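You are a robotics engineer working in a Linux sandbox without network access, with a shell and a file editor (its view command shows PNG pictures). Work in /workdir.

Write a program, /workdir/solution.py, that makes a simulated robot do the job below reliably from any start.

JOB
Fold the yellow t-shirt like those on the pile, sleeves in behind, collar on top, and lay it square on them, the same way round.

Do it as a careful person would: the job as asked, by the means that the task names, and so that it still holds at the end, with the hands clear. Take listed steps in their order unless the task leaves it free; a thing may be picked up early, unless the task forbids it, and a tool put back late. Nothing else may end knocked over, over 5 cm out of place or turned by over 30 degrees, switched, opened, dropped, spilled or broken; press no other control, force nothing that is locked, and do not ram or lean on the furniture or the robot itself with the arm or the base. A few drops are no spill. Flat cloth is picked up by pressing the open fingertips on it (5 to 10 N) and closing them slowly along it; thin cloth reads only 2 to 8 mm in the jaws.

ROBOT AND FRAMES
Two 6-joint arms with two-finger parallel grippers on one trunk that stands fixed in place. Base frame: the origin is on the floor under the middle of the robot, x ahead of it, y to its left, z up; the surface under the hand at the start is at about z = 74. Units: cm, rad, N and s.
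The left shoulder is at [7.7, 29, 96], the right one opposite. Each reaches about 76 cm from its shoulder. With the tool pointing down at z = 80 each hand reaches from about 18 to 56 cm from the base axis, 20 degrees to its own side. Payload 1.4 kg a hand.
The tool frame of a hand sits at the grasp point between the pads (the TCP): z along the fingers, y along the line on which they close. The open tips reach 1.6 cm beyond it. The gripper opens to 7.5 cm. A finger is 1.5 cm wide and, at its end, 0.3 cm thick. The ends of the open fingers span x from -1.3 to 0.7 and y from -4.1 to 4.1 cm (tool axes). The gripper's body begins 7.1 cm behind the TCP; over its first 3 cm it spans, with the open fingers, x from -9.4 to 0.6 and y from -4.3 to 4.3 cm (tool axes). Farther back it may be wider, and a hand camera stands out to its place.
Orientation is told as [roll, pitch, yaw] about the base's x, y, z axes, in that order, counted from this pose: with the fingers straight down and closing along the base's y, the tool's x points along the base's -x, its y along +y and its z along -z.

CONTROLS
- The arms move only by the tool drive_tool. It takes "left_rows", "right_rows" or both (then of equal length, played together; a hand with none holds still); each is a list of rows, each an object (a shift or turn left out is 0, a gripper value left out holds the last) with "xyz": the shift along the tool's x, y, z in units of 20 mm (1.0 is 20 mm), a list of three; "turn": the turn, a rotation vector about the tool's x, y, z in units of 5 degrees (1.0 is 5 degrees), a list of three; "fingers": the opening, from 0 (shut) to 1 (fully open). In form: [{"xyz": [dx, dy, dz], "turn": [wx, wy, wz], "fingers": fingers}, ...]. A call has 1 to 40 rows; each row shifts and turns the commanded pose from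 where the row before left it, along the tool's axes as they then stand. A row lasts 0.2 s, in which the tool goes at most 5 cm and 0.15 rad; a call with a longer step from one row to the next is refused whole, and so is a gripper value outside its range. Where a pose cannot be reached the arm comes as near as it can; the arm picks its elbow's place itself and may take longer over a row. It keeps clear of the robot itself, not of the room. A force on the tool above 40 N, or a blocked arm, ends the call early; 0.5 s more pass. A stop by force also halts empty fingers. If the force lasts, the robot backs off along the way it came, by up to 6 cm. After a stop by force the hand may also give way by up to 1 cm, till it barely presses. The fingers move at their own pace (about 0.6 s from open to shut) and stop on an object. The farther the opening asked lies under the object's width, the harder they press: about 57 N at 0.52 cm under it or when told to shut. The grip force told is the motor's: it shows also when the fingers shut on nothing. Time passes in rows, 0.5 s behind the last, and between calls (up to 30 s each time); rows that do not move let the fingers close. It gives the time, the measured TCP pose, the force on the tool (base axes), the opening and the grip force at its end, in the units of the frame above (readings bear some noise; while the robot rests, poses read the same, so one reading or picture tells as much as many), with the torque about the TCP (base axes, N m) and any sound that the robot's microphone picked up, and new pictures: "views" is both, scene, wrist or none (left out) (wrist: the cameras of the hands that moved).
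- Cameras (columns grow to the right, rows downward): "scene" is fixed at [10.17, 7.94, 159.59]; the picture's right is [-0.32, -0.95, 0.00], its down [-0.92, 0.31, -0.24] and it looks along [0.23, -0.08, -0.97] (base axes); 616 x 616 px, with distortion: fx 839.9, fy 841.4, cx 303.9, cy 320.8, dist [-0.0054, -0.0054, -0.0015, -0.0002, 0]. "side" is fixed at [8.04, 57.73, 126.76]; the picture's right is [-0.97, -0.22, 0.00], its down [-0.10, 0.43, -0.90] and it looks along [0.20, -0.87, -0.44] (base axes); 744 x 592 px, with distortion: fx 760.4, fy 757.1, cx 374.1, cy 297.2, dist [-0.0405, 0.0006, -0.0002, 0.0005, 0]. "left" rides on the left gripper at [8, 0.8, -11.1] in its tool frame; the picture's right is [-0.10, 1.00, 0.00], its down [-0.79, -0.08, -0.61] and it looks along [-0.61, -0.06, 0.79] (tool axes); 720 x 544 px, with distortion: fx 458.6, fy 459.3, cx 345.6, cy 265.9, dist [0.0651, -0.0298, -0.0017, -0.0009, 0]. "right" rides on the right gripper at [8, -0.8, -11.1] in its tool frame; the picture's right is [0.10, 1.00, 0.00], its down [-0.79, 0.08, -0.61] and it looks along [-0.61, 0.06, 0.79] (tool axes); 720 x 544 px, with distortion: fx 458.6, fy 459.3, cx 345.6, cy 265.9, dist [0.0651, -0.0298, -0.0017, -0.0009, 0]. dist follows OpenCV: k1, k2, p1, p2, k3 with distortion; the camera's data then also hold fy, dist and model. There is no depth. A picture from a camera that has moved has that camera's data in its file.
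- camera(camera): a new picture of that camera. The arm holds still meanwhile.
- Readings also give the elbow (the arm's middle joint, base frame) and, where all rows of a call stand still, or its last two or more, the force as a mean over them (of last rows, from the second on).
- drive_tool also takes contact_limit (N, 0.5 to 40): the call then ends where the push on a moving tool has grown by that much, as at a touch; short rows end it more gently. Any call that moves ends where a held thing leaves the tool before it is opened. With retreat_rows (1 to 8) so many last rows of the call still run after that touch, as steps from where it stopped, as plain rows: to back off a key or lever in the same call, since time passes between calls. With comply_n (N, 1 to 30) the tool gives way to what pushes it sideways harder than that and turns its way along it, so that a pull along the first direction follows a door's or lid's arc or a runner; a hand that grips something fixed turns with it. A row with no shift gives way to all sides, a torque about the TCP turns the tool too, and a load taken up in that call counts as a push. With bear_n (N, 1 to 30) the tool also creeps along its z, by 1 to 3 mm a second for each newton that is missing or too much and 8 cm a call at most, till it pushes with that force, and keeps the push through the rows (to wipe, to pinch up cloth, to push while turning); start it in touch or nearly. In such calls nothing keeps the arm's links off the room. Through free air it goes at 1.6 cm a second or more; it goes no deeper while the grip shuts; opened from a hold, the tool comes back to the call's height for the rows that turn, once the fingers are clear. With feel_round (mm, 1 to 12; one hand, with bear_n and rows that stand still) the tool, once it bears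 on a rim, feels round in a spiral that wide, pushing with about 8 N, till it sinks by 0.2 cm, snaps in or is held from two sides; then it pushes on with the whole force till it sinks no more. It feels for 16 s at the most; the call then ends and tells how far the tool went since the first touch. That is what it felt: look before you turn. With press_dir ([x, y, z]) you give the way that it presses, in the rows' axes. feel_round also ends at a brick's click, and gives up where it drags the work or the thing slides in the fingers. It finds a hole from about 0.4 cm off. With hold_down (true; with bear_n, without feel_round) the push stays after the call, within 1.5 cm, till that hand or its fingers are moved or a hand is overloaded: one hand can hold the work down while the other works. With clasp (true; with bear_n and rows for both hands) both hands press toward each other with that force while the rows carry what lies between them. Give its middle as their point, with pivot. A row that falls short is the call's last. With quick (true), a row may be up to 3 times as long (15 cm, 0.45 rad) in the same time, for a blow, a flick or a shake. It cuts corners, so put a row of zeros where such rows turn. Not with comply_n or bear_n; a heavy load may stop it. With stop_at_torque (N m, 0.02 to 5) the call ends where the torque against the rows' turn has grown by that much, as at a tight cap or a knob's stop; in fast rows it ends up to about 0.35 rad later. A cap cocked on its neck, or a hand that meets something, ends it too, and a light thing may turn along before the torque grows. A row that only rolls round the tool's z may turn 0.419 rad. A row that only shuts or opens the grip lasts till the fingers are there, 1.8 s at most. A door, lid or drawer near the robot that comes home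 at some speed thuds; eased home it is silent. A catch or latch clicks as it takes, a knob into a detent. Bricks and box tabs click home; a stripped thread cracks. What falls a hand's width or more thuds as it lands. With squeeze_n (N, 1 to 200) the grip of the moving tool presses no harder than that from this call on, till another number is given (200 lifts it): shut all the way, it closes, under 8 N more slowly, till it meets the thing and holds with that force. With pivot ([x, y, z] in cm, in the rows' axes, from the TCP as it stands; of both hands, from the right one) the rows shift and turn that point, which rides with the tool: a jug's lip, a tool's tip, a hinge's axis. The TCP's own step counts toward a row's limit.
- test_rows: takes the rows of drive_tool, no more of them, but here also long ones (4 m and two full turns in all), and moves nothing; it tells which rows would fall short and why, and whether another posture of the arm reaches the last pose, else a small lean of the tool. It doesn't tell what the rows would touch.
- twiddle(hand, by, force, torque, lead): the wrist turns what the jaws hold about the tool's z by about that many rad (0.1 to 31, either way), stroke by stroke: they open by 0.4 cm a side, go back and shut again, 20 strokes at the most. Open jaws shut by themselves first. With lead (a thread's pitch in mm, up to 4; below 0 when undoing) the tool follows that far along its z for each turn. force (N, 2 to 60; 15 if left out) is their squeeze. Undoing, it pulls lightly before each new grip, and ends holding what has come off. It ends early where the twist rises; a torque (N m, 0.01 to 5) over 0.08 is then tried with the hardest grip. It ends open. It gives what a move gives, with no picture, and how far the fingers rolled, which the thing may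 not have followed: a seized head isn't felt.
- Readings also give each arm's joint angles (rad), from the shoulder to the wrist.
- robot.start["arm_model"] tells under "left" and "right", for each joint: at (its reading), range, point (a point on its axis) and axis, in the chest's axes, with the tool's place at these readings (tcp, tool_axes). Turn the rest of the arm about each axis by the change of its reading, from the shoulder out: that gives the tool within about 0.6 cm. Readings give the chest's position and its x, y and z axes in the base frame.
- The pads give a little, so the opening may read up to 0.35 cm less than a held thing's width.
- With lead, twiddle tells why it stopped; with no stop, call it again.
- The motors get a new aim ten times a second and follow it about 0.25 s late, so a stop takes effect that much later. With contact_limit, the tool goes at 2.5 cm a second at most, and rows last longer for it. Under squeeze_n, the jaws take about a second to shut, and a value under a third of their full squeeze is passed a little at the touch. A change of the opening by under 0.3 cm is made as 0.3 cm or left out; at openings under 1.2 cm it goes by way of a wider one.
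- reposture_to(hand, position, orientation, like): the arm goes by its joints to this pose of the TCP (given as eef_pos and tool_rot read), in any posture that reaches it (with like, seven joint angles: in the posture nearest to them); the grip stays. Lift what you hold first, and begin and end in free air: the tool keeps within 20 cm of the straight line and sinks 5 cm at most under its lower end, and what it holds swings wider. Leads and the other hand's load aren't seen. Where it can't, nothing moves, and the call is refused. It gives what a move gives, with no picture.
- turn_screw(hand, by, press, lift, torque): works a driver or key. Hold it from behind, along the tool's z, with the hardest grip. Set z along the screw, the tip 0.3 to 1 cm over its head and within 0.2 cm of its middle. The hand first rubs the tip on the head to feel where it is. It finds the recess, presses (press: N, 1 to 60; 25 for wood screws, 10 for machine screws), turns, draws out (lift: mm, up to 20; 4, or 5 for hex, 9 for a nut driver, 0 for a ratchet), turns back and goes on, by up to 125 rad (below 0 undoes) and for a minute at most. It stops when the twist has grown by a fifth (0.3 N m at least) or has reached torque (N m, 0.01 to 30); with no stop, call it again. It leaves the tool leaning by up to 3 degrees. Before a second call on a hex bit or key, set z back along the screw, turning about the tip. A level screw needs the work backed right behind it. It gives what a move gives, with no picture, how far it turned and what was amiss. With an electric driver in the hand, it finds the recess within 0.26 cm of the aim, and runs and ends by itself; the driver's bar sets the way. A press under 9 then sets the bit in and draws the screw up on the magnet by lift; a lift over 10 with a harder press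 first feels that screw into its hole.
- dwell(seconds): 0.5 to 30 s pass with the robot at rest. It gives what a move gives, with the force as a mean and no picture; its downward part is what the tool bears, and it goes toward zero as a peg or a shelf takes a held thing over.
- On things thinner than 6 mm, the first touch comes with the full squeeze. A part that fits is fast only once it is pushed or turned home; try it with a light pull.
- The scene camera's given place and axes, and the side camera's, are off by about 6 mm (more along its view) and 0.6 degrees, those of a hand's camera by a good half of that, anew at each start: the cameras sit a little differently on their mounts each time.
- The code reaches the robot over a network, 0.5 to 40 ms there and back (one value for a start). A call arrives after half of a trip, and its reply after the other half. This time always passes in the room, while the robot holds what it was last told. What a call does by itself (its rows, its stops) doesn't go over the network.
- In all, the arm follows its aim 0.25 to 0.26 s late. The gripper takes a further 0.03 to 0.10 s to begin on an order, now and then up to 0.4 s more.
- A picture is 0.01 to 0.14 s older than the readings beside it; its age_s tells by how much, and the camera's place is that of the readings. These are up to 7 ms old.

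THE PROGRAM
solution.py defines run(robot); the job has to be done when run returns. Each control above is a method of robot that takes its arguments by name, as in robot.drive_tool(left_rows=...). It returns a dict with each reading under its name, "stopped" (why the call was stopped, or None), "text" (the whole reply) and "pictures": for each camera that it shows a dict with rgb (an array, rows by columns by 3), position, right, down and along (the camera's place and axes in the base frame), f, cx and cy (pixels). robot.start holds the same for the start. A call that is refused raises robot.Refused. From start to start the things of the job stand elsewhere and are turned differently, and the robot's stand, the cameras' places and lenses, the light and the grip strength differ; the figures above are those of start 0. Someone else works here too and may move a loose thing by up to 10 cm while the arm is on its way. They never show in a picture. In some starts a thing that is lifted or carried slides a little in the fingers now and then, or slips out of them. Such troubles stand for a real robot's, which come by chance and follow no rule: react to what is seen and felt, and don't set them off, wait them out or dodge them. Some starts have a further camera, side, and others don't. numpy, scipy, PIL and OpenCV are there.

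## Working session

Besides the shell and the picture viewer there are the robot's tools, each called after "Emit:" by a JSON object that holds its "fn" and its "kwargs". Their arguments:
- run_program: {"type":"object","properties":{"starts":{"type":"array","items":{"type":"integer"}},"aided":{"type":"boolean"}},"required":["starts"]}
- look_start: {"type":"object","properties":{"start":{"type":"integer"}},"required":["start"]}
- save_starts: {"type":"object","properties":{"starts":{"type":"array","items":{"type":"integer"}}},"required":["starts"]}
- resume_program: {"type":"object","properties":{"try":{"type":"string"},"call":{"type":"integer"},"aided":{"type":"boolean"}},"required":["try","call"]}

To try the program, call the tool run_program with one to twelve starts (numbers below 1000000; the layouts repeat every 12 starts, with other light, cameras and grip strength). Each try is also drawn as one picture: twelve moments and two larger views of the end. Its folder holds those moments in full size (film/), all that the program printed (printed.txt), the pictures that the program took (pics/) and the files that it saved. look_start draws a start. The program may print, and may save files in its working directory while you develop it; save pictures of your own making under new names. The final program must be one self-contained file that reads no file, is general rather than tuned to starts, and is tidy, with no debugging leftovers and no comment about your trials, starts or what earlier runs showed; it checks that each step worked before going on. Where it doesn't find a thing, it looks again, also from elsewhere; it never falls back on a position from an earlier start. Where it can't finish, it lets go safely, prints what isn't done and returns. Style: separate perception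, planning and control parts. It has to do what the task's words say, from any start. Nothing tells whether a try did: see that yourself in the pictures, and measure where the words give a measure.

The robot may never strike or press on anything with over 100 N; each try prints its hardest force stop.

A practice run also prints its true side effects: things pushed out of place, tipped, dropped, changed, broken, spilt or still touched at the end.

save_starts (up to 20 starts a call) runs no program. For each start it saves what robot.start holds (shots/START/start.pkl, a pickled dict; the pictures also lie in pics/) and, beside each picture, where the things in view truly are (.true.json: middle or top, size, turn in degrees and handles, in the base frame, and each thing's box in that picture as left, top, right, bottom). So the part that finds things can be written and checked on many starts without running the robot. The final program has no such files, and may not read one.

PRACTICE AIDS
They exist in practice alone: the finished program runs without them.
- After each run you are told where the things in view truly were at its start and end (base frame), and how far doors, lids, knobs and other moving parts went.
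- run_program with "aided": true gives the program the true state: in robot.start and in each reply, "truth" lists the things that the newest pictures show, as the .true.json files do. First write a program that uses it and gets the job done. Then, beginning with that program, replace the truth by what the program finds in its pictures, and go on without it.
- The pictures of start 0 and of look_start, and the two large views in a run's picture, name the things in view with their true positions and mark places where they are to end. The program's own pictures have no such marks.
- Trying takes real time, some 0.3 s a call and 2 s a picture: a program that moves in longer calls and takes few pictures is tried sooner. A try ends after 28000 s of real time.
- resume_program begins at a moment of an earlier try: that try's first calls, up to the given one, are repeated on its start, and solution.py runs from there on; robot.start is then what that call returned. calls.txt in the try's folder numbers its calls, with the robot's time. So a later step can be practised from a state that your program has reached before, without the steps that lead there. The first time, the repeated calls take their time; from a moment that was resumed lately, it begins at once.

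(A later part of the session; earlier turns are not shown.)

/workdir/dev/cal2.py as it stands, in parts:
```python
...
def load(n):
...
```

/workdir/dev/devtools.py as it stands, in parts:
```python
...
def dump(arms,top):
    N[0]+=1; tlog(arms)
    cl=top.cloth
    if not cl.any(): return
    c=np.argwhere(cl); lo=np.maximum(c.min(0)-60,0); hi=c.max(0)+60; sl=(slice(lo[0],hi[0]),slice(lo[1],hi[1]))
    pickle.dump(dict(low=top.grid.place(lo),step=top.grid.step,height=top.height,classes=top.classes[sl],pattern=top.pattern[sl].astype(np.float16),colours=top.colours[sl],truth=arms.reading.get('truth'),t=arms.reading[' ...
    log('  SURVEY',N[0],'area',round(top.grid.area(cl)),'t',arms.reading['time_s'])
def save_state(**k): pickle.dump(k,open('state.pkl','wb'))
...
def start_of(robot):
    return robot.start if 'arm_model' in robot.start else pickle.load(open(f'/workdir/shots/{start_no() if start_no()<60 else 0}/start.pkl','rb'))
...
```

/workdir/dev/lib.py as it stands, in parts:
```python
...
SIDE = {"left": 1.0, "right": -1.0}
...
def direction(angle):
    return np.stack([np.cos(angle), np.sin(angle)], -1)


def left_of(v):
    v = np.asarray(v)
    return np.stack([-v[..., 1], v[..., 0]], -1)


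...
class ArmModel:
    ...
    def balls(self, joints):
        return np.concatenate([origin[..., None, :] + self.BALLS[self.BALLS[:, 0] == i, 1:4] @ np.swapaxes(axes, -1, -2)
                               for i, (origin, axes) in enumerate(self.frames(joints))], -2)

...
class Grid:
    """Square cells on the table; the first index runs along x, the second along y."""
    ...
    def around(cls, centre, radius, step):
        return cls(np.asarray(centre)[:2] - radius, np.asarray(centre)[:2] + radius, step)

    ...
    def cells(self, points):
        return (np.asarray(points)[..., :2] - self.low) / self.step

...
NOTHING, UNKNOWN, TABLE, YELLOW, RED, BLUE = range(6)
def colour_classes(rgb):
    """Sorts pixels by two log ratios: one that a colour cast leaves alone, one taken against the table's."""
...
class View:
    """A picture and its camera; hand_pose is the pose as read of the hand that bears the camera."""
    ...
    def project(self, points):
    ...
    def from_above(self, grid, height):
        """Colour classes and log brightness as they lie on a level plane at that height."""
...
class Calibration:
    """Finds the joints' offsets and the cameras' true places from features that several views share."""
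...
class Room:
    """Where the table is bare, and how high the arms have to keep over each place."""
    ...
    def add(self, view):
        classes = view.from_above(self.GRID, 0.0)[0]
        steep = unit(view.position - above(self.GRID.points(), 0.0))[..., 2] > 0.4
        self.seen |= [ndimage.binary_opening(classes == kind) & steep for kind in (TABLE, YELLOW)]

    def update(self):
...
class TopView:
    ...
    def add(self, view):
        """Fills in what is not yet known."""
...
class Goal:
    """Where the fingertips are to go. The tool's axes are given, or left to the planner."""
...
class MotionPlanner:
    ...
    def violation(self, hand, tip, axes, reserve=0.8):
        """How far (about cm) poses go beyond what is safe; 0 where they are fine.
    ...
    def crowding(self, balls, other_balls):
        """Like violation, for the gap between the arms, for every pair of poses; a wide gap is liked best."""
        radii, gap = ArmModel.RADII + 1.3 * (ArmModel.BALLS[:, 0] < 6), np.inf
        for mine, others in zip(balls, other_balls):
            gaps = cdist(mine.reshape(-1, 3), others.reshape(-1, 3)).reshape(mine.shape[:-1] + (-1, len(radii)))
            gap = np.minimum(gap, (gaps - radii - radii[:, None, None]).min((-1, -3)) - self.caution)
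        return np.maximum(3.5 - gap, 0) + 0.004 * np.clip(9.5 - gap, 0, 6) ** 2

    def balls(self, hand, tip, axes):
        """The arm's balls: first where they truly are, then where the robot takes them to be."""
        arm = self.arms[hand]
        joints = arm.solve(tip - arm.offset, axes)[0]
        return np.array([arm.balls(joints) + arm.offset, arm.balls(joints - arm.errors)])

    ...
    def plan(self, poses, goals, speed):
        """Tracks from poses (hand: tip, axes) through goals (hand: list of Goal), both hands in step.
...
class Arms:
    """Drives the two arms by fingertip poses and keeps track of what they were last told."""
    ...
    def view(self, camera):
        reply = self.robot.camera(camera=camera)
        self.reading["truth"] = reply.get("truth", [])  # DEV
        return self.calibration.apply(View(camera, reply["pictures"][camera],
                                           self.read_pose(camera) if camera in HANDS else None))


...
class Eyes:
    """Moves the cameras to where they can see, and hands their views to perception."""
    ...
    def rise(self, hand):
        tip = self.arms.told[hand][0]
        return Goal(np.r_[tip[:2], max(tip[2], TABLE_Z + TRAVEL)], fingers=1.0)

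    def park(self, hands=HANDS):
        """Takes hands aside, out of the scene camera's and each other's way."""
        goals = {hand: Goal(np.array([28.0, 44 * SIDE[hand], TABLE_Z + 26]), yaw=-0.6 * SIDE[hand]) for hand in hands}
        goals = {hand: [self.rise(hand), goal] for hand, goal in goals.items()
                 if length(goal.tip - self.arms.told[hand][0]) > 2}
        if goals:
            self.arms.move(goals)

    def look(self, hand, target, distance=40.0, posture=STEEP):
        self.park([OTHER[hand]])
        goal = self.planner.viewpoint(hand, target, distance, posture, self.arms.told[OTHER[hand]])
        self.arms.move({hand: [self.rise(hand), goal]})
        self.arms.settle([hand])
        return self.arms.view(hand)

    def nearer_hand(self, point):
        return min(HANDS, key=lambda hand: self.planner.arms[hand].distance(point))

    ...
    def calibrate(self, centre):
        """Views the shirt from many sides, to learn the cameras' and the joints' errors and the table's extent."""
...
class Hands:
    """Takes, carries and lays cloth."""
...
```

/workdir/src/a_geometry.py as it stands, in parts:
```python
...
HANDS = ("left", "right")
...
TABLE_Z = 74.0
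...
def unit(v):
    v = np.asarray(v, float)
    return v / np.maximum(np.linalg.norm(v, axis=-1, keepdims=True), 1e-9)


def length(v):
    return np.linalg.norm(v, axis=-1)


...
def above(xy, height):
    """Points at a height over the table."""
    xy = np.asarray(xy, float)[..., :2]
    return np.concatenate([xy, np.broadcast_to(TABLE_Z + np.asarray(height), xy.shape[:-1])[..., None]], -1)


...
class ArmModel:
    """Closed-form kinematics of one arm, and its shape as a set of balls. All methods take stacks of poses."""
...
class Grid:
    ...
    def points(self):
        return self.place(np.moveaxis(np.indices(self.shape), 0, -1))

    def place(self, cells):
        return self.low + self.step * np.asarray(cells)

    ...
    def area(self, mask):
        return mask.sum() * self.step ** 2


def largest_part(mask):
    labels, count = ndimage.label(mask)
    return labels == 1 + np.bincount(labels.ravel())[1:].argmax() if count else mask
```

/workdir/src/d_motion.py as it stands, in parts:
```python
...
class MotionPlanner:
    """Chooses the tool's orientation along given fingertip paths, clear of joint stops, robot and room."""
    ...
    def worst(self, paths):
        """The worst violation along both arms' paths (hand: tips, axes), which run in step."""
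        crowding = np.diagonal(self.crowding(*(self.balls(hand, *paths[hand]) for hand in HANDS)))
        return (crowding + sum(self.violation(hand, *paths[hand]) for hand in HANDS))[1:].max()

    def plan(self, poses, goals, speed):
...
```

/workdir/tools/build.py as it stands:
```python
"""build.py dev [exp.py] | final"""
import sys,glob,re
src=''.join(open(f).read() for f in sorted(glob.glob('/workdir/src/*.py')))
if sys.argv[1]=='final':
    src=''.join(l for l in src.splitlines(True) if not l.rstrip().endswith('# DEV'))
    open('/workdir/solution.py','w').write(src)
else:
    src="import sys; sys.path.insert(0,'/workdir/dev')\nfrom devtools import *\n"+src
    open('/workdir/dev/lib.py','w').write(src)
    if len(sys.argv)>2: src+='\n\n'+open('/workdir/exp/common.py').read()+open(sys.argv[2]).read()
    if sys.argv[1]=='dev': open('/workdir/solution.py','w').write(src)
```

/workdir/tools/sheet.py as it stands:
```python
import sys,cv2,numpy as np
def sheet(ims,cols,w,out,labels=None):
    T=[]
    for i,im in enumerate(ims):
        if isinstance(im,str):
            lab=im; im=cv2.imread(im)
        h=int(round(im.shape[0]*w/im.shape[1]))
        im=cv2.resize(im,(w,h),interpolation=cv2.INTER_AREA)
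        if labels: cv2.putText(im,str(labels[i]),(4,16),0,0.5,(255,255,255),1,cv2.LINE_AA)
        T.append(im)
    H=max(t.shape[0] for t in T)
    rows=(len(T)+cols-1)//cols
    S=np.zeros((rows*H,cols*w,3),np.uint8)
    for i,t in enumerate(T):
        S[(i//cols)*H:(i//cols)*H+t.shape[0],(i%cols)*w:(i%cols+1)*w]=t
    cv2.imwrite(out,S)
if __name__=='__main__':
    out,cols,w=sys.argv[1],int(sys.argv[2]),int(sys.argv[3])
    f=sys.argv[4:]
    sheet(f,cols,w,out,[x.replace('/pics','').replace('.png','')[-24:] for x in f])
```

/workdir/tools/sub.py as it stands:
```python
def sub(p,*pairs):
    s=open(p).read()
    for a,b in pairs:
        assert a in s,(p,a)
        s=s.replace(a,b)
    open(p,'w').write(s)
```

View /workdir/v/a.jpg

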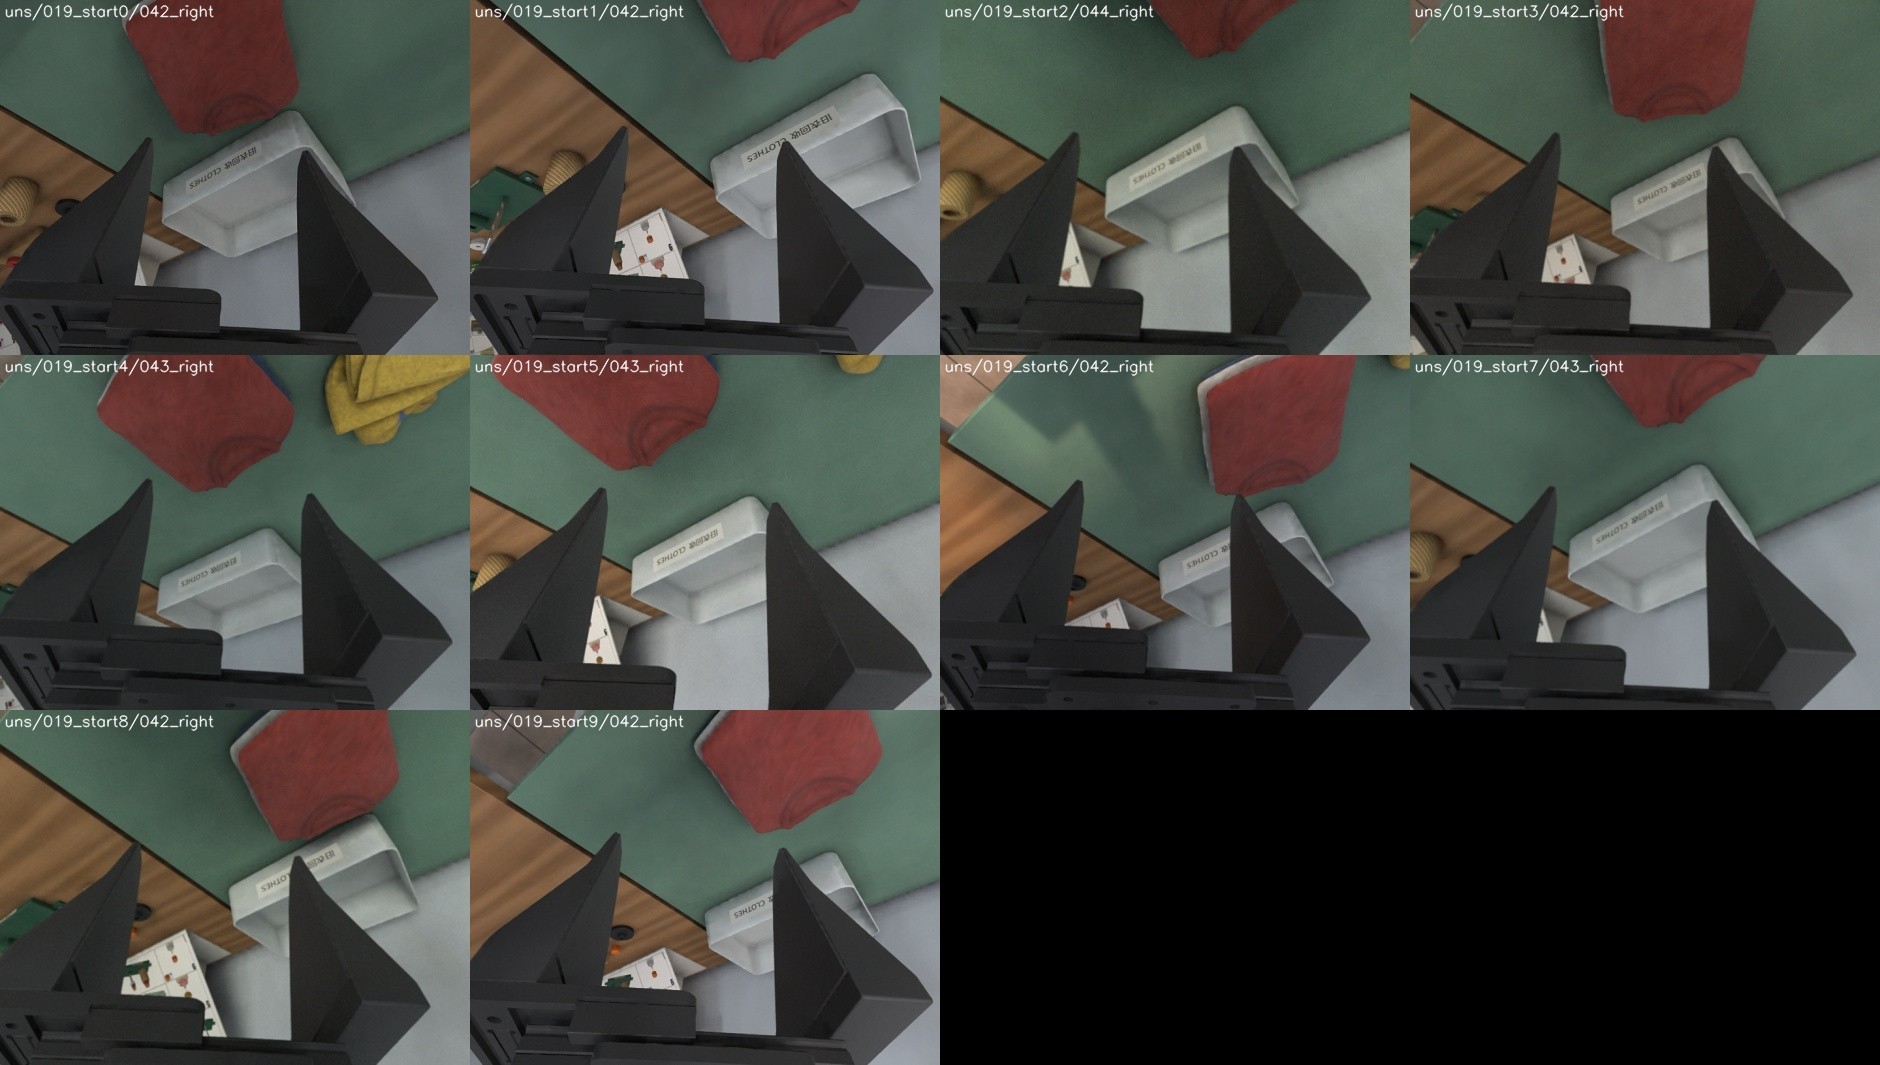

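View /workdir/v/b.jpg

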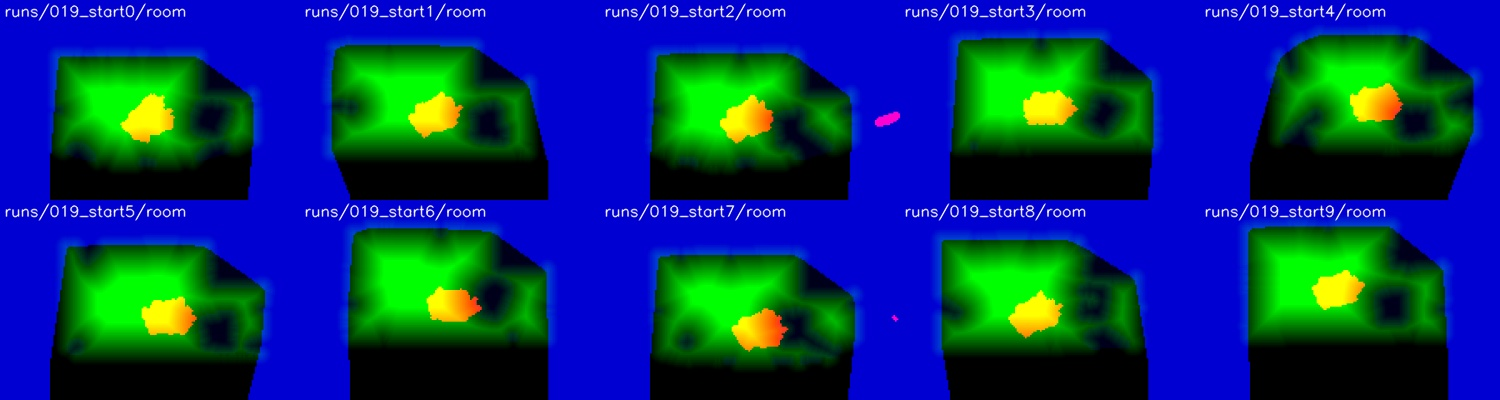

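```bash
cd /workdir; cat tools/sub.py; cat > exp/e16.py <<'E'
def vd(v): return dict(name=v.name,rgb=v.rgb,focus=v.focus,centre=v.centre,distortion=v.distortion,position=v.position,axes=v.axes,given=v.given,hand_pose=v.hand_pose)
def blob(views,kind,height,mask=None):
    g=Room.GRID; votes=np.zeros(g.shape)
    for v in views:
        steep=unit(v.position-above(g.points(),height))[...,2]>0.4
        votes+=ndimage.binary_opening(v.from_above(g,height)[0]==kind)&steep
    if mask is not None: votes*=mask
    votes*=(length(g.points()-[35,0])<55)
    part=largest_part(votes>0.4*votes.max())
    log('  blob',kind,g.area(part),votes.max())
    return g.place(np.argwhere(part).mean(0)) if g.area(part)>30 else None
def main(robot):
    S=start_of(robot); models={h:ArmModel(S,h) for h in HANDS}; room=Room(); pl=MotionPlanner(models,room); cal=Calibration(models)
    A=Arms(robot,pl,cal); E=Eyes(A,room); Hd=Hands(A,E)
    v0=[View(k,p) for k,p in S['pictures'].items()]
    for v in v0: room.add(v)
    room.update(); E.park(); v0.append(A.view('scene')); room.add(v0[-1]); room.update()
    c=blob(v0,YELLOW,2.0); log('heap',c); views=E.calibrate(c); log('cpu',time.process_time())
    room.seen[:]=False
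    for v in views: room.add(v)
    room.update()
    for t,p in (((36,-36),(-0.5,-0.2,0)),((58,-12),(0,0,0)),((36,38),(0.5,-0.2,0)),((58,24),(0,0,0))):
        try: views.append(E.look(E.nearer_hand(t),above(t,0),48,p)); room.add(views[-1]); room.update()
        except Trouble as e: log('no look',t,e)
    p=blob(views,RED,5.0,room.heights<TABLE_Z+20); log('pile',p); pv=[]
    for post in ((0,-0.3,0),(1.2,-0.1,0.25),(-1.2,-0.1,-0.25)):
        try: pv.append(E.look('right',above(p,5),42,post))
        except Trouble as e: log('no look',post,e)
    E.park(); save_state(errors=cal.errors,seen=room.seen)
    pickle.dump(dict(views=[vd(v) for v in views],pile=[vd(v) for v in pv],p=p),open('views.pkl','wb'))
    cv2.imwrite('room.png',cv2.resize(np.dstack([(room.heights-74)*3,room.margin*10+50,room.seen[1]*255]).clip(0,255).astype(np.uint8)[::-1,::-1],None,fx=3,fy=3,interpolation=0))
    log('cpu',time.process_time(),'real',time.time()-T0)
E
python3 tools/build.py dev exp/e16.py; python3 dev/fake.py 2 | tail -12
```

```text
def sub(p,*pairs):
    s=open(p).read()
    for a,b in pairs:
        assert a in s,(p,a)
        s=s.replace(a,b)
    open(p,'w').write(s)
  blob 4 247.0 6.0
pile [ 32.5 -21.8]
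t=56.8 (1s) l:[ 28. 44. 100.] e[-0. 0. 0.] 0.0d F[-1. 1. 1.] w7.5  
t=59.3 (0s) r:[ 29.5 -22.7 97.8] e[ 0. 0. -0.] 0.0d F[-0. -0. 0.] w7.5  
t=60.0 (0s) r:[ 29.5 -22.7 97.8] e[ 0. 0. -0.] 0.0d F[-0. -0. 0.] w7.5  
t=62.7 (0s) r:[ 32.8 -30.7 95.8] e[-0. -0. -0.] 0.0d F[-0. -0. 0.] w7.5  
t=63.4 (0s) r:[ 32.8 -30.7 95.8] e[-0. -0. -0.] 0.0d F[-0. -0. 0.] w7.5  
t=68.1 (0s) r:[ 27.7 -14.2 95.8] e[-0. 0. -0.] 0.0d F[-0. -0. 0.] w7.5  
t=68.8 (0s) r:[ 27.7 -14.2 95.8] e[-0. 0. -0.] 0.0d F[-0. -0. 0.] w7.5  
t=72.5 (0s) r:[ 28. -44. 100.] e[-0. 0. -0.] 0.0d F[-0. -0. 0.] w7.5  
cpu 16.102951797 real 12.746671438217163
done 12.618519306182861
```

Emit:
{"fn": "run_program", "kwargs": {"starts": [0,1,2,3,4,5,6,7,8,9,10,11]}}

```text
start 0: the program ran to its end; ended at 87 s after 80 calls; force stops 0; side effects: none; picture: runs/050_start0/film.png
truly, at the start (base frame, cm): yellow t-shirt middle [37.7, 0.4, 76.2], its own corners (two of the hem, then the upper outer ends) [[34.4, -6.0, 75.7], [33.4, -3.0, 74.1], [39.1, -2.1, 74.1], [28.6, 7.7, 74.1]], the middle of its top edge [40.2, 3.3, 74.4], 23% lying open; folded red t-shirt middle [37.9, -35.3, 79.1], turned -109.0 degrees; folded white t-shirt middle [37.4, -36.0, 77.0], turned -108.0 degrees; folded blue t-shirt middle [38.0, -35.6, 75.0], turned -110.0 degrees
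truly, at the end (base frame, cm): yellow t-shirt middle [37.7, 0.4, 76.2], its own corners (two of the hem, then the upper outer ends) [[34.4, -6.0, 75.7], [33.4, -3.0, 74.1], [39.1, -2.1, 74.1], [28.6, 7.7, 74.1]], the middle of its top edge [40.2, 3.3, 74.4], 23% lying open; folded red t-shirt middle [37.9, -35.3, 79.1], turned -109.0 degrees; folded white t-shirt middle [37.4, -36.0, 77.0], turned -108.0 degrees; folded blue t-shirt middle [38.0, -35.6, 75.0], turned -110.0 degrees; twine spool middle [35.8, -79.5, 77.7], turned -90.0 degrees; clothes basket middle [63.8, -46.5, 78.2], turned -90.0 degrees

start 1: the program ran to its end; ended at 85 s after 80 calls; force stops 0; side effects: none; picture: runs/050_start1/film.png
truly, at the start (base frame, cm): yellow t-shirt middle [38.3, 8.4, 76.2], its own corners (two of the hem, then the upper outer ends) [[33.2, 3.2, 75.7], [33.1, 6.4, 74.1], [38.9, 5.5, 74.1], [31.7, 18.0, 74.1]], the middle of its top edge [41.5, 10.4, 74.4], 23% lying open; folded red t-shirt middle [33.9, -22.0, 79.1], turned -93.0 degrees; folded white t-shirt middle [33.8, -22.7, 77.0], turned -92.0 degrees; folded blue t-shirt middle [34.3, -22.1, 75.0], turned -95.0 degrees
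truly, at the end (base frame, cm): yellow t-shirt middle [38.3, 8.4, 76.2], its own corners (two of the hem, then the upper outer ends) [[33.2, 3.2, 75.7], [33.1, 6.4, 74.1], [38.9, 5.5, 74.1], [31.7, 18.0, 74.1]], the middle of its top edge [41.5, 10.4, 74.4], 23% lying open; folded red t-shirt middle [33.9, -22.0, 79.1], turned -93.0 degrees; folded white t-shirt middle [33.8, -22.7, 77.0], turned -92.0 degrees; twine spool middle [40.8, -64.5, 77.7], turned -90.0 degrees; folded blue t-shirt middle [34.3, -22.1, 75.0], turned -95.0 degrees; spool carrier middle [50.3, -64.5, 75.0], turned -90.0 degrees

start 2: the program ran to its end; ended at 85 s after 80 calls; force stops 0; side effects: none; picture: runs/050_start2/film.png
truly, at the start (base frame, cm): yellow t-shirt middle [36.7, 1.5, 76.2], its own corners (two of the hem, then the upper outer ends) [[32.2, -4.2, 75.7], [31.8, -1.0, 74.1], [37.6, -1.3, 74.1], [29.4, 10.5, 74.1]], the middle of its top edge [39.8, 3.7, 74.4], 23% lying open; folded red t-shirt middle [31.5, -24.2, 79.1], turned -86.0 degrees; folded white t-shirt middle [31.4, -24.6, 77.0], turned -85.0 degrees; folded blue t-shirt middle [32.0, -24.2, 75.0], turned -88.0 degrees
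truly, at the end (base frame, cm): yellow t-shirt middle [36.7, 1.5, 76.2], its own corners (two of the hem, then the upper outer ends) [[32.2, -4.2, 75.7], [31.8, -1.0, 74.1], [37.6, -1.3, 74.1], [29.4, 10.5, 74.1]], the middle of its top edge [39.8, 3.7, 74.4], 23% lying open; folded red t-shirt middle [31.5, -24.2, 79.1], turned -86.0 degrees; folded white t-shirt middle [31.4, -24.6, 77.0], turned -85.0 degrees; folded blue t-shirt middle [32.0, -24.2, 75.0], turned -88.0 degrees; twine spool middle [35.8, -79.5, 77.7], turned -90.0 degrees; clothes basket middle [63.8, -46.5, 78.2], turned -90.0 degrees

start 3: the program ran to its end; ended at 0 s after 0 calls; force stops 0; side effects: none; picture: runs/050_start3/film.png
truly, at the start (base frame, cm): yellow t-shirt middle [43.5, 0.5, 76.2], its own corners (two of the hem, then the upper outer ends) [[36.8, -2.3, 75.7], [38.0, 0.7, 74.1], [43.0, -2.4, 74.1], [41.3, 11.9, 74.1]], the middle of its top edge [47.3, 1.0, 74.4], 23% lying open; folded red t-shirt middle [40.1, -31.5, 79.1], turned -122.0 degrees; folded white t-shirt middle [39.2, -32.0, 77.0], turned -120.0 degrees; folded blue t-shirt middle [39.9, -31.6, 75.0], turned -123.0 degrees
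truly, at the end (base frame, cm): yellow t-shirt middle [43.5, 0.5, 76.2], its own corners (two of the hem, then the upper outer ends) [[36.8, -2.3, 75.7], [38.0, 0.7, 74.1], [43.0, -2.4, 74.1], [41.3, 11.9, 74.1]], the middle of its top edge [47.3, 1.0, 74.4], 23% lying open; folded red t-shirt middle [40.1, -31.5, 79.1], turned -122.0 degrees; folded white t-shirt middle [39.2, -32.0, 77.0], turned -120.0 degrees; folded blue t-shirt middle [39.9, -31.6, 75.0], turned -123.0 degrees
EXC

start 4: the program ran to its end; ended at 88 s after 80 calls; force stops 0; side effects: none; picture: runs/050_start4/film.png
truly, at the start (base frame, cm): yellow t-shirt middle [45.9, -14.9, 76.2], its own corners (two of the hem, then the upper outer ends) [[39.6, -18.5, 75.7], [40.5, -15.4, 74.1], [45.8, -17.8, 74.1], [42.4, -3.8, 74.1]], the middle of its top edge [49.6, -14.0, 74.4], 23% lying open; folded red t-shirt middle [36.3, -36.4, 79.1], turned -85.0 degrees; folded white t-shirt middle [36.2, -36.8, 77.0], turned -84.0 degrees; folded blue t-shirt middle [36.8, -36.3, 75.0], turned -87.0 degrees
truly, at the end (base frame, cm): yellow t-shirt middle [45.9, -14.9, 76.2], its own corners (two of the hem, then the upper outer ends) [[39.6, -18.5, 75.7], [40.5, -15.4, 74.1], [45.8, -17.8, 74.1], [42.4, -3.8, 74.1]], the middle of its top edge [49.6, -14.0, 74.4], 23% lying open; folded red t-shirt middle [36.3, -36.4, 79.1], turned -85.0 degrees; folded white t-shirt middle [36.2, -36.8, 77.0], turned -84.0 degrees; folded blue t-shirt middle [36.8, -36.3, 75.0], turned -87.0 degrees

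start 5: the program ran to its end; ended at 86 s after 80 calls; force stops 0; side effects: none; picture: runs/050_start5/film.png
truly, at the start (base frame, cm): yellow t-shirt middle [38.1, -11.4, 76.2], its own corners (two of the hem, then the upper outer ends) [[31.6, -14.7, 75.7], [32.6, -11.6, 74.1], [37.8, -14.3, 74.1], [35.1, -0.2, 74.1]], the middle of its top edge [41.9, -10.6, 74.4], 24% lying open; folded red t-shirt middle [29.7, -39.1, 79.1], turned -88.0 degrees; folded white t-shirt middle [29.7, -39.6, 77.0], turned -87.0 degrees; folded blue t-shirt middle [30.2, -39.1, 75.0], turned -90.0 degrees
truly, at the end (base frame, cm): yellow t-shirt middle [38.1, -11.4, 76.2], its own corners (two of the hem, then the upper outer ends) [[31.6, -14.7, 75.7], [32.6, -11.6, 74.1], [37.8, -14.3, 74.1], [35.1, -0.2, 74.1]], the middle of its top edge [41.9, -10.6, 74.4], 24% lying open; folded red t-shirt middle [29.7, -39.1, 79.1], turned -88.0 degrees; folded white t-shirt middle [29.7, -39.6, 77.0], turned -87.0 degrees; folded blue t-shirt middle [30.2, -39.1, 75.0], turned -90.0 degrees

start 6: the program ran to its end; ended at 85 s after 80 calls; force stops 0; side effects: none; picture: runs/050_start6/film.png
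truly, at the start (base frame, cm): yellow t-shirt middle [45.7, -0.8, 76.2], its own corners (two of the hem, then the upper outer ends) [[38.6, -2.6, 75.7], [40.2, 0.2, 74.1], [44.8, -3.5, 74.1], [45.1, 10.9, 74.1]], the middle of its top edge [49.5, -0.8, 74.4], 23% lying open; folded red t-shirt middle [50.0, -23.7, 79.1], turned -111.0 degrees; folded white t-shirt middle [49.4, -24.3, 77.0], turned -110.0 degrees; folded blue t-shirt middle [50.0, -24.0, 75.0], turned -113.0 degrees
truly, at the end (base frame, cm): yellow t-shirt middle [45.7, -0.8, 76.2], its own corners (two of the hem, then the upper outer ends) [[38.6, -2.6, 75.7], [40.2, 0.2, 74.1], [44.8, -3.5, 74.1], [45.1, 10.9, 74.1]], the middle of its top edge [49.5, -0.8, 74.4], 23% lying open; folded red t-shirt middle [50.0, -23.7, 79.1], turned -111.0 degrees; folded white t-shirt middle [49.4, -24.3, 77.0], turned -110.0 degrees; folded blue t-shirt middle [50.0, -24.0, 75.0], turned -113.0 degrees

start 7: the program ran to its end; ended at 86 s after 80 calls; force stops 0; side effects: none; picture: runs/050_start7/film.png
truly, at the start (base frame, cm): yellow t-shirt middle [30.5, -6.0, 76.2], its own corners (two of the hem, then the upper outer ends) [[24.7, -10.3, 75.7], [25.1, -7.1, 74.1], [30.7, -8.8, 74.1], [25.7, 4.6, 74.1]], the middle of its top edge [34.1, -4.5, 74.4], 23% lying open; folded red t-shirt middle [32.5, -25.4, 79.1], turned -91.0 degrees; folded white t-shirt middle [32.5, -26.1, 77.0], turned -90.0 degrees; folded blue t-shirt middle [33.0, -25.5, 75.0], turned -93.0 degrees
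truly, at the end (base frame, cm): yellow t-shirt middle [30.5, -6.0, 76.2], its own corners (two of the hem, then the upper outer ends) [[24.7, -10.3, 75.7], [25.1, -7.1, 74.1], [30.7, -8.8, 74.1], [25.7, 4.6, 74.1]], the middle of its top edge [34.1, -4.5, 74.4], 23% lying open; folded red t-shirt middle [32.5, -25.4, 79.1], turned -91.0 degrees; folded white t-shirt middle [32.5, -26.1, 77.0], turned -90.0 degrees; folded blue t-shirt middle [33.0, -25.5, 75.0], turned -93.0 degrees; twine spool middle [35.8, -79.5, 77.7], turned -90.0 degrees; clothes basket middle [63.8, -46.5, 78.2], turned -90.0 degrees

start 8: the program ran to its end; ended at 85 s after 80 calls; force stops 0; side effects: none; picture: runs/050_start8/film.png
truly, at the start (base frame, cm): yellow t-shirt middle [40.1, 8.4, 76.2], its own corners (two of the hem, then the upper outer ends) [[35.5, 2.8, 75.7], [35.2, 5.9, 74.1], [41.0, 5.6, 74.1], [32.8, 17.4, 74.1]], the middle of its top edge [43.2, 10.6, 74.4], 23% lying open; folded red t-shirt middle [47.6, -25.7, 79.1], turned -97.0 degrees; folded white t-shirt middle [47.4, -26.4, 77.0], turned -96.0 degrees; folded blue t-shirt middle [47.9, -25.8, 75.0], turned -99.0 degrees
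truly, at the end (base frame, cm): yellow t-shirt middle [40.1, 8.4, 76.2], its own corners (two of the hem, then the upper outer ends) [[35.5, 2.8, 75.7], [35.2, 5.9, 74.1], [41.0, 5.6, 74.1], [32.8, 17.4, 74.1]], the middle of its top edge [43.2, 10.6, 74.4], 23% lying open; folded red t-shirt middle [47.6, -25.7, 79.1], turned -97.0 degrees; folded white t-shirt middle [47.4, -26.4, 77.0], turned -96.0 degrees; folded blue t-shirt middle [47.9, -25.8, 75.0], turned -99.0 degrees; twine spool middle [45.8, -69.5, 77.7], turned -90.0 degrees

start 9: the program ran to its end; ended at 84 s after 80 calls; force stops 0; side effects: none; picture: runs/050_start9/film.png
truly, at the start (base frame, cm): yellow t-shirt middle [52.8, 6.5, 76.2], its own corners (two of the hem, then the upper outer ends) [[46.9, 2.3, 75.7], [47.4, 5.4, 74.1], [53.0, 3.6, 74.1], [48.2, 17.1, 74.1]], the middle of its top edge [56.4, 7.8, 74.4], 23% lying open; folded red t-shirt middle [43.4, -25.6, 79.1], turned -90.0 degrees; folded white t-shirt middle [43.4, -26.3, 77.0], turned -89.0 degrees; folded blue t-shirt middle [43.9, -25.7, 75.0], turned -91.0 degrees
truly, at the end (base frame, cm): yellow t-shirt middle [52.8, 6.5, 76.2], its own corners (two of the hem, then the upper outer ends) [[46.9, 2.3, 75.7], [47.4, 5.4, 74.1], [53.0, 3.6, 74.1], [48.2, 17.1, 74.1]], the middle of its top edge [56.4, 7.8, 74.4], 23% lying open; folded red t-shirt middle [43.4, -25.6, 79.1], turned -90.0 degrees; folded white t-shirt middle [43.4, -26.3, 77.0], turned -89.0 degrees; folded blue t-shirt middle [43.9, -25.7, 75.0], turned -91.0 degrees

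start 10: the program ran to its end; ended at 89 s after 80 calls; force stops 0; side effects: none; picture: runs/050_start10/film.png
truly, at the start (base frame, cm): yellow t-shirt middle [50.9, 33.1, 76.2], its own corners (two of the hem, then the upper outer ends) [[45.5, 28.3, 75.7], [45.7, 31.5, 74.1], [51.4, 30.3, 74.1], [45.0, 43.2, 74.1]], the middle of its top edge [54.3, 34.9, 74.4], 23% lying open; folded red t-shirt middle [51.7, -7.2, 79.1], turned -61.0 degrees; folded white t-shirt middle [51.8, -8.0, 77.0], turned -60.0 degrees; folded blue t-shirt middle [52.0, -7.1, 75.0], turned -63.0 degrees
truly, at the end (base frame, cm): yellow t-shirt middle [50.9, 33.1, 76.2], its own corners (two of the hem, then the upper outer ends) [[45.5, 28.3, 75.7], [45.7, 31.5, 74.1], [51.4, 30.3, 74.1], [45.0, 43.2, 74.1]], the middle of its top edge [54.3, 34.9, 74.4], 23% lying open; twine spool middle [55.8, -49.5, 77.7], turned -90.0 degrees

start 11: the program ran to its end; ended at 89 s after 80 calls; force stops 0; side effects: none; picture: runs/050_start11/film.png
truly, at the start (base frame, cm): yellow t-shirt middle [30.7, 9.6, 76.2], its own corners (two of the hem, then the upper outer ends) [[27.5, 3.1, 75.7], [26.5, 6.1, 74.1], [32.2, 7.2, 74.1], [21.5, 16.7, 74.1]], the middle of its top edge [33.2, 12.5, 74.4], 24% lying open; folded red t-shirt middle [59.1, -8.7, 79.1], turned -27.0 degrees; folded white t-shirt middle [59.3, -8.9, 77.0], turned -26.0 degrees; folded blue t-shirt middle [59.0, -8.1, 75.0], turned -29.0 degrees
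truly, at the end (base frame, cm): yellow t-shirt middle [30.7, 9.6, 76.2], its own corners (two of the hem, then the upper outer ends) [[27.5, 3.1, 75.7], [26.5, 6.1, 74.1], [32.2, 7.2, 74.1], [21.5, 16.7, 74.1]], the middle of its top edge [33.2, 12.5, 74.4], 24% lying open
```

```bash
cd /workdir; for s in 0 1 2 3 4 5 6 7 8 9 10 11; do echo "== $s"; grep -v "^t=\|  used" runs/050_start$s/log.txt | cut -c1-150 | tr '\n' '|'; grep "^t=" runs/050_start$s/log.txt | tail -1 | cut -c1-10; done; python3 tools/sheet.py v/b.jpg 6 280 $(for s in 0 1 2 3 4 5 6 7 8 9 10 11; do echo runs/050_start$s/room.png; done)
```

```text
== 0
  blob 3 271.0 5.0|heap [36.3  1.4]|cpu 8.97917362|  blob 4 172.0 4.0|pile [ 39. -32.]|cpu 12.323910225 real 85.22990775108337|t=87.4 (2s
== 1
  blob 3 260.0 5.0|heap [37.6  9.6]|cpu 8.335438202|  blob 4 276.0 4.0|pile [ 32.8 -22. ]|cpu 11.989559101 real 84.27951622009277|t=84.7 (2s
== 2
  violation 0.61|  blob 3 254.0 5.0|heap [35.8  1.2]|cpu 8.891884945|  blob 4 197.0 5.0|pile [ 31.2 -23.1]|cpu 12.577195644 real 85.61504793167114|t=85.0 (3s
== 3
  violation 4.11|  violation 5.03|  violation 8.05|Traceback (most recent call last):|  File "solution.py", line 1139, in run|    try: main(robot)|         ~~~~^^^^^^^|  File "solution.py", line 1286, in main|    room.update(); E.park(); v0.append(A.view('scene')); room.add(v0[-1]); room.update()|                   ~~~~~~^^|  File "solution.py", line 1014, in park|    self.arms.move(goals)|    ~~~~~~~~~~~~~~^^^^^^^|  File "solution.py", line 969, in move|    raise Trouble("no safe way for the arms")|<run_path>.Trouble: no safe way for the arms||== 4
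  blob 3 257.0 5.0|heap [ 45.9 -14.3]|cpu 9.703242827|  blob 4 271.0 8.0|pile [ 35.8 -35.7]|cpu 12.807705922 real 87.5497784614563|t=87.6 (3s
== 5
  blob 3 244.0 5.0|heap [ 37.9 -10.7]|cpu 9.059034878|  blob 4 148.0 4.0|pile [ 28.3 -35.6]|  violation 0.51|cpu 12.604920864 real 86.75125360488892|t=86.1 (3s
== 6
  blob 3 257.0 5.0|heap [45.5 -0.1]|cpu 9.722814145|  blob 4 106.0 11.0|pile [ 52.7 -19.2]|cpu 12.8859361 real 85.59487271308899|t=85.3 (3s
== 7
  blob 3 265.0 5.0|heap [30.2 -4.8]|cpu 9.244392548|  blob 4 220.0 9.0|pile [ 34.4 -24.1]|cpu 12.758982448 real 84.91263818740845|t=85.6 (2s
== 8
  blob 3 264.0 5.0|heap [39.4  8. ]|cpu 9.595517126|  blob 4 233.0 4.0|pile [ 48.2 -24.3]|cpu 12.96825273 real 88.8506727218628|t=85.4 (2s
== 9
  blob 3 222.0 5.0|heap [52.4  6.4]|cpu 8.551929088|  blob 4 224.0 6.0|pile [ 43.6 -24.3]|cpu 12.061851213 real 88.62538623809814|t=84.5 (3s
== 10
  blob 3 218.0 5.0|heap [51.4 32.4]|cpu 9.638413638|  blob 4 301.0 4.0|pile [51.4 -7.3]|cpu 13.384290921 real 91.23013496398926|t=89.4 (3s
== 11
  blob 3 268.0 5.0|heap [30.  10.4]|  violation 0.27|cpu 8.956196976|  blob 4 252.0 6.0|pile [58.3 -7.6]|cpu 12.673053121 real 87.3129529953003|t=88.6 (3s[ WARN:0@0.015] global loadsave.cpp:275 findDecoder imread_('runs/050_start3/room.png'): can't open/read file: check file path/integrity
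Traceback (most recent call last):
  File "/workdir/tools/sheet.py", line 20, in <module>
    sheet(f,cols,w,out,[x.replace('/pics','').replace('.png','')[-24:] for x in f])
    ~~~~~^^^^^^^^^^^^^^^^^^^^^^^^^^^^^^^^^^^^^^^^^^^^^^^^^^^^^^^^^^^^^^^^^^^^^^^^^^
  File "/workdir/tools/sheet.py", line 7, in sheet
    h=int(round(im.shape[0]*w/im.shape[1]))
                ^^^^^^^^
AttributeError: 'NoneType' object has no attribute 'shape'
```

```bash
cd /workdir; cat > /tmp/d.py <<'E'
import sys;sys.path.insert(0,'/workdir/dev')
from lib import *
S=pickle.load(open('/workdir/shots/3/start.pkl','rb')); models={h:ArmModel(S,h) for h in HANDS}; room=Room(); pl=MotionPlanner(models,room); cal=Calibration(models)
print(S['pictures'].keys(),[S[h+'_eef_pos'] for h in HANDS])
for k,p in S['pictures'].items(): room.add(View(k,p))
room.update()
cv2.imwrite('/workdir/runs/050_start3/room.png',cv2.resize(np.dstack([(room.heights-74)*3,room.margin*10+50,room.seen[1]*255]).clip(0,255).astype(np.uint8)[::-1,::-1],None,fx=3,fy=3,interpolation=0))
class Rb: start=S
A=Arms(Rb,pl,cal); E=Eyes(A,room)
goals={hand:[E.rise(hand),Goal(np.array([28.0, 44 * SIDE[hand], TABLE_Z + 26]), yaw=-0.6 * SIDE[hand])] for hand in HANDS}
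tr,v=pl.plan(A.told,goals,4); print(v)
for h in HANDS: print(h,np.array([pl.violation(h,t[0],t[1]) for t in tr[h]]))
print(np.array([pl.crowding(pl.balls('left',a[0][None],a[1][None]),pl.balls('right',b[0][None],b[1][None]))[0,0] for a,b in zip(tr['left'],tr['right'])]))
E
python3 /tmp/d.py; python3 tools/sheet.py v/b.jpg 6 280 $(for s in 0 1 2 3 4 5 6 7 8 9 10 11; do echo runs/050_start$s/room.png; done)
```

```text
dict_keys(['scene', 'right', 'left', 'side']) [[25.78, 8.86, 100.41], [25.34, -10.09, 101.96]]
4.106724083515124
left [0. 0. 0. 0. 0. 0. 0. 0. 0. 0. 0. 0. 0.]
right [0. 0. 0. 0. 0. 0. 0. 0. 0. 0. 0. 0. 0.]
[4.1 2.  0.1 0.  0.  0.  0.  0.  0.  0.  0.  0.  0. ]
```

View /workdir/v/b.jpg

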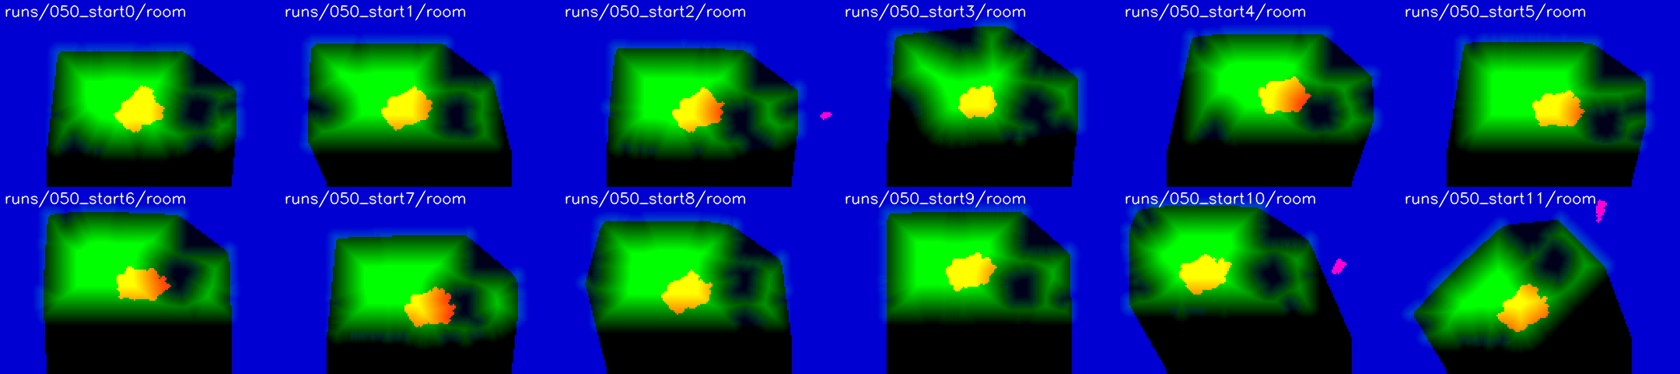

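```bash
cd /workdir; python3 - <<'E'
import sys; sys.path.insert(0,'tools')
from sub import sub
sub('src/d_motion.py',("""        return (crowding + sum(self.violation(hand, *paths[hand]) for hand in HANDS))[1:].max()
""","""        violation = crowding + sum(self.violation(hand, *paths[hand]) for hand in HANDS)
        easing = violation <= np.minimum.accumulate(violation) + 0.05      # the way out of a tight spot
        return violation[~easing].max(initial=violation[-1])
"""))
E
python3 tools/build.py lib
cat > dev/views.py <<'E'
import sys;sys.path.insert(0,'/workdir/dev'); sys.path.insert(0,'/workdir/tools')
from lib import *
from sheet import sheet
def mk(d):
    v=View.__new__(View); v.__dict__.update(d); v.classes=colour_classes(v.rgb); return v
def load(n,run='050'):
    D=pickle.load(open(f'/workdir/runs/{run}_start{n}/views.pkl','rb')); return [mk(d) for d in D['views']],[mk(d) for d in D['pile']],D['p']
def ortho(v,g,h): return cv2.remap(v.rgb,v.project(above(g.points(),h)).astype(np.float32),None,cv2.INTER_LINEAR)
PILES={0:(37.9,-35.3,-109),1:(33.9,-22,-93),2:(31.5,-24.2,-86),3:(40.1,-31.5,-122),4:(36.3,-36.4,-85),5:(29.7,-39.1,-88),6:(50,-23.7,-111),7:(32.5,-25.4,-91),8:(47.6,-25.7,-97),9:(43.4,-25.6,-90),10:(51.7,-7.2,-61),11:(59.1,-8.7,-27)}
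E
cat > /tmp/d.py <<'E'
import sys;sys.path.insert(0,'/workdir/dev')
from views import *
T=[];L=[]
for n in (0,1,2,4,5,6,7,8,9,10,11):
    V,P,p=load(n); x,y,t=PILES[n]; g=Grid.around([x,y],17,0.1); C=direction(np.radians(t+90))
    for v in P:
        o=ortho(v,g,5.3); o=np.clip(o*(170/np.percentile(o[120:220,120:220,0],50)),0,255).astype(np.uint8)
        cv2.polylines(o,[g.cells(np.array([[x,y]+a*9.95*C+b*9*left_of(C) for a,b in((1,1),(1,-1),(-1,-1),(-1,1))]))[:,::-1].round().astype(np.int32)],True,(0,255,255))
        T.append(o[::-1,::-1,::-1].copy()); L.append(f'{n} {v.position.round()}')
sheet(T,6,250,'/workdir/v/a.jpg',L)
E
python3 /tmp/d.py
```

```text
(no output)
```

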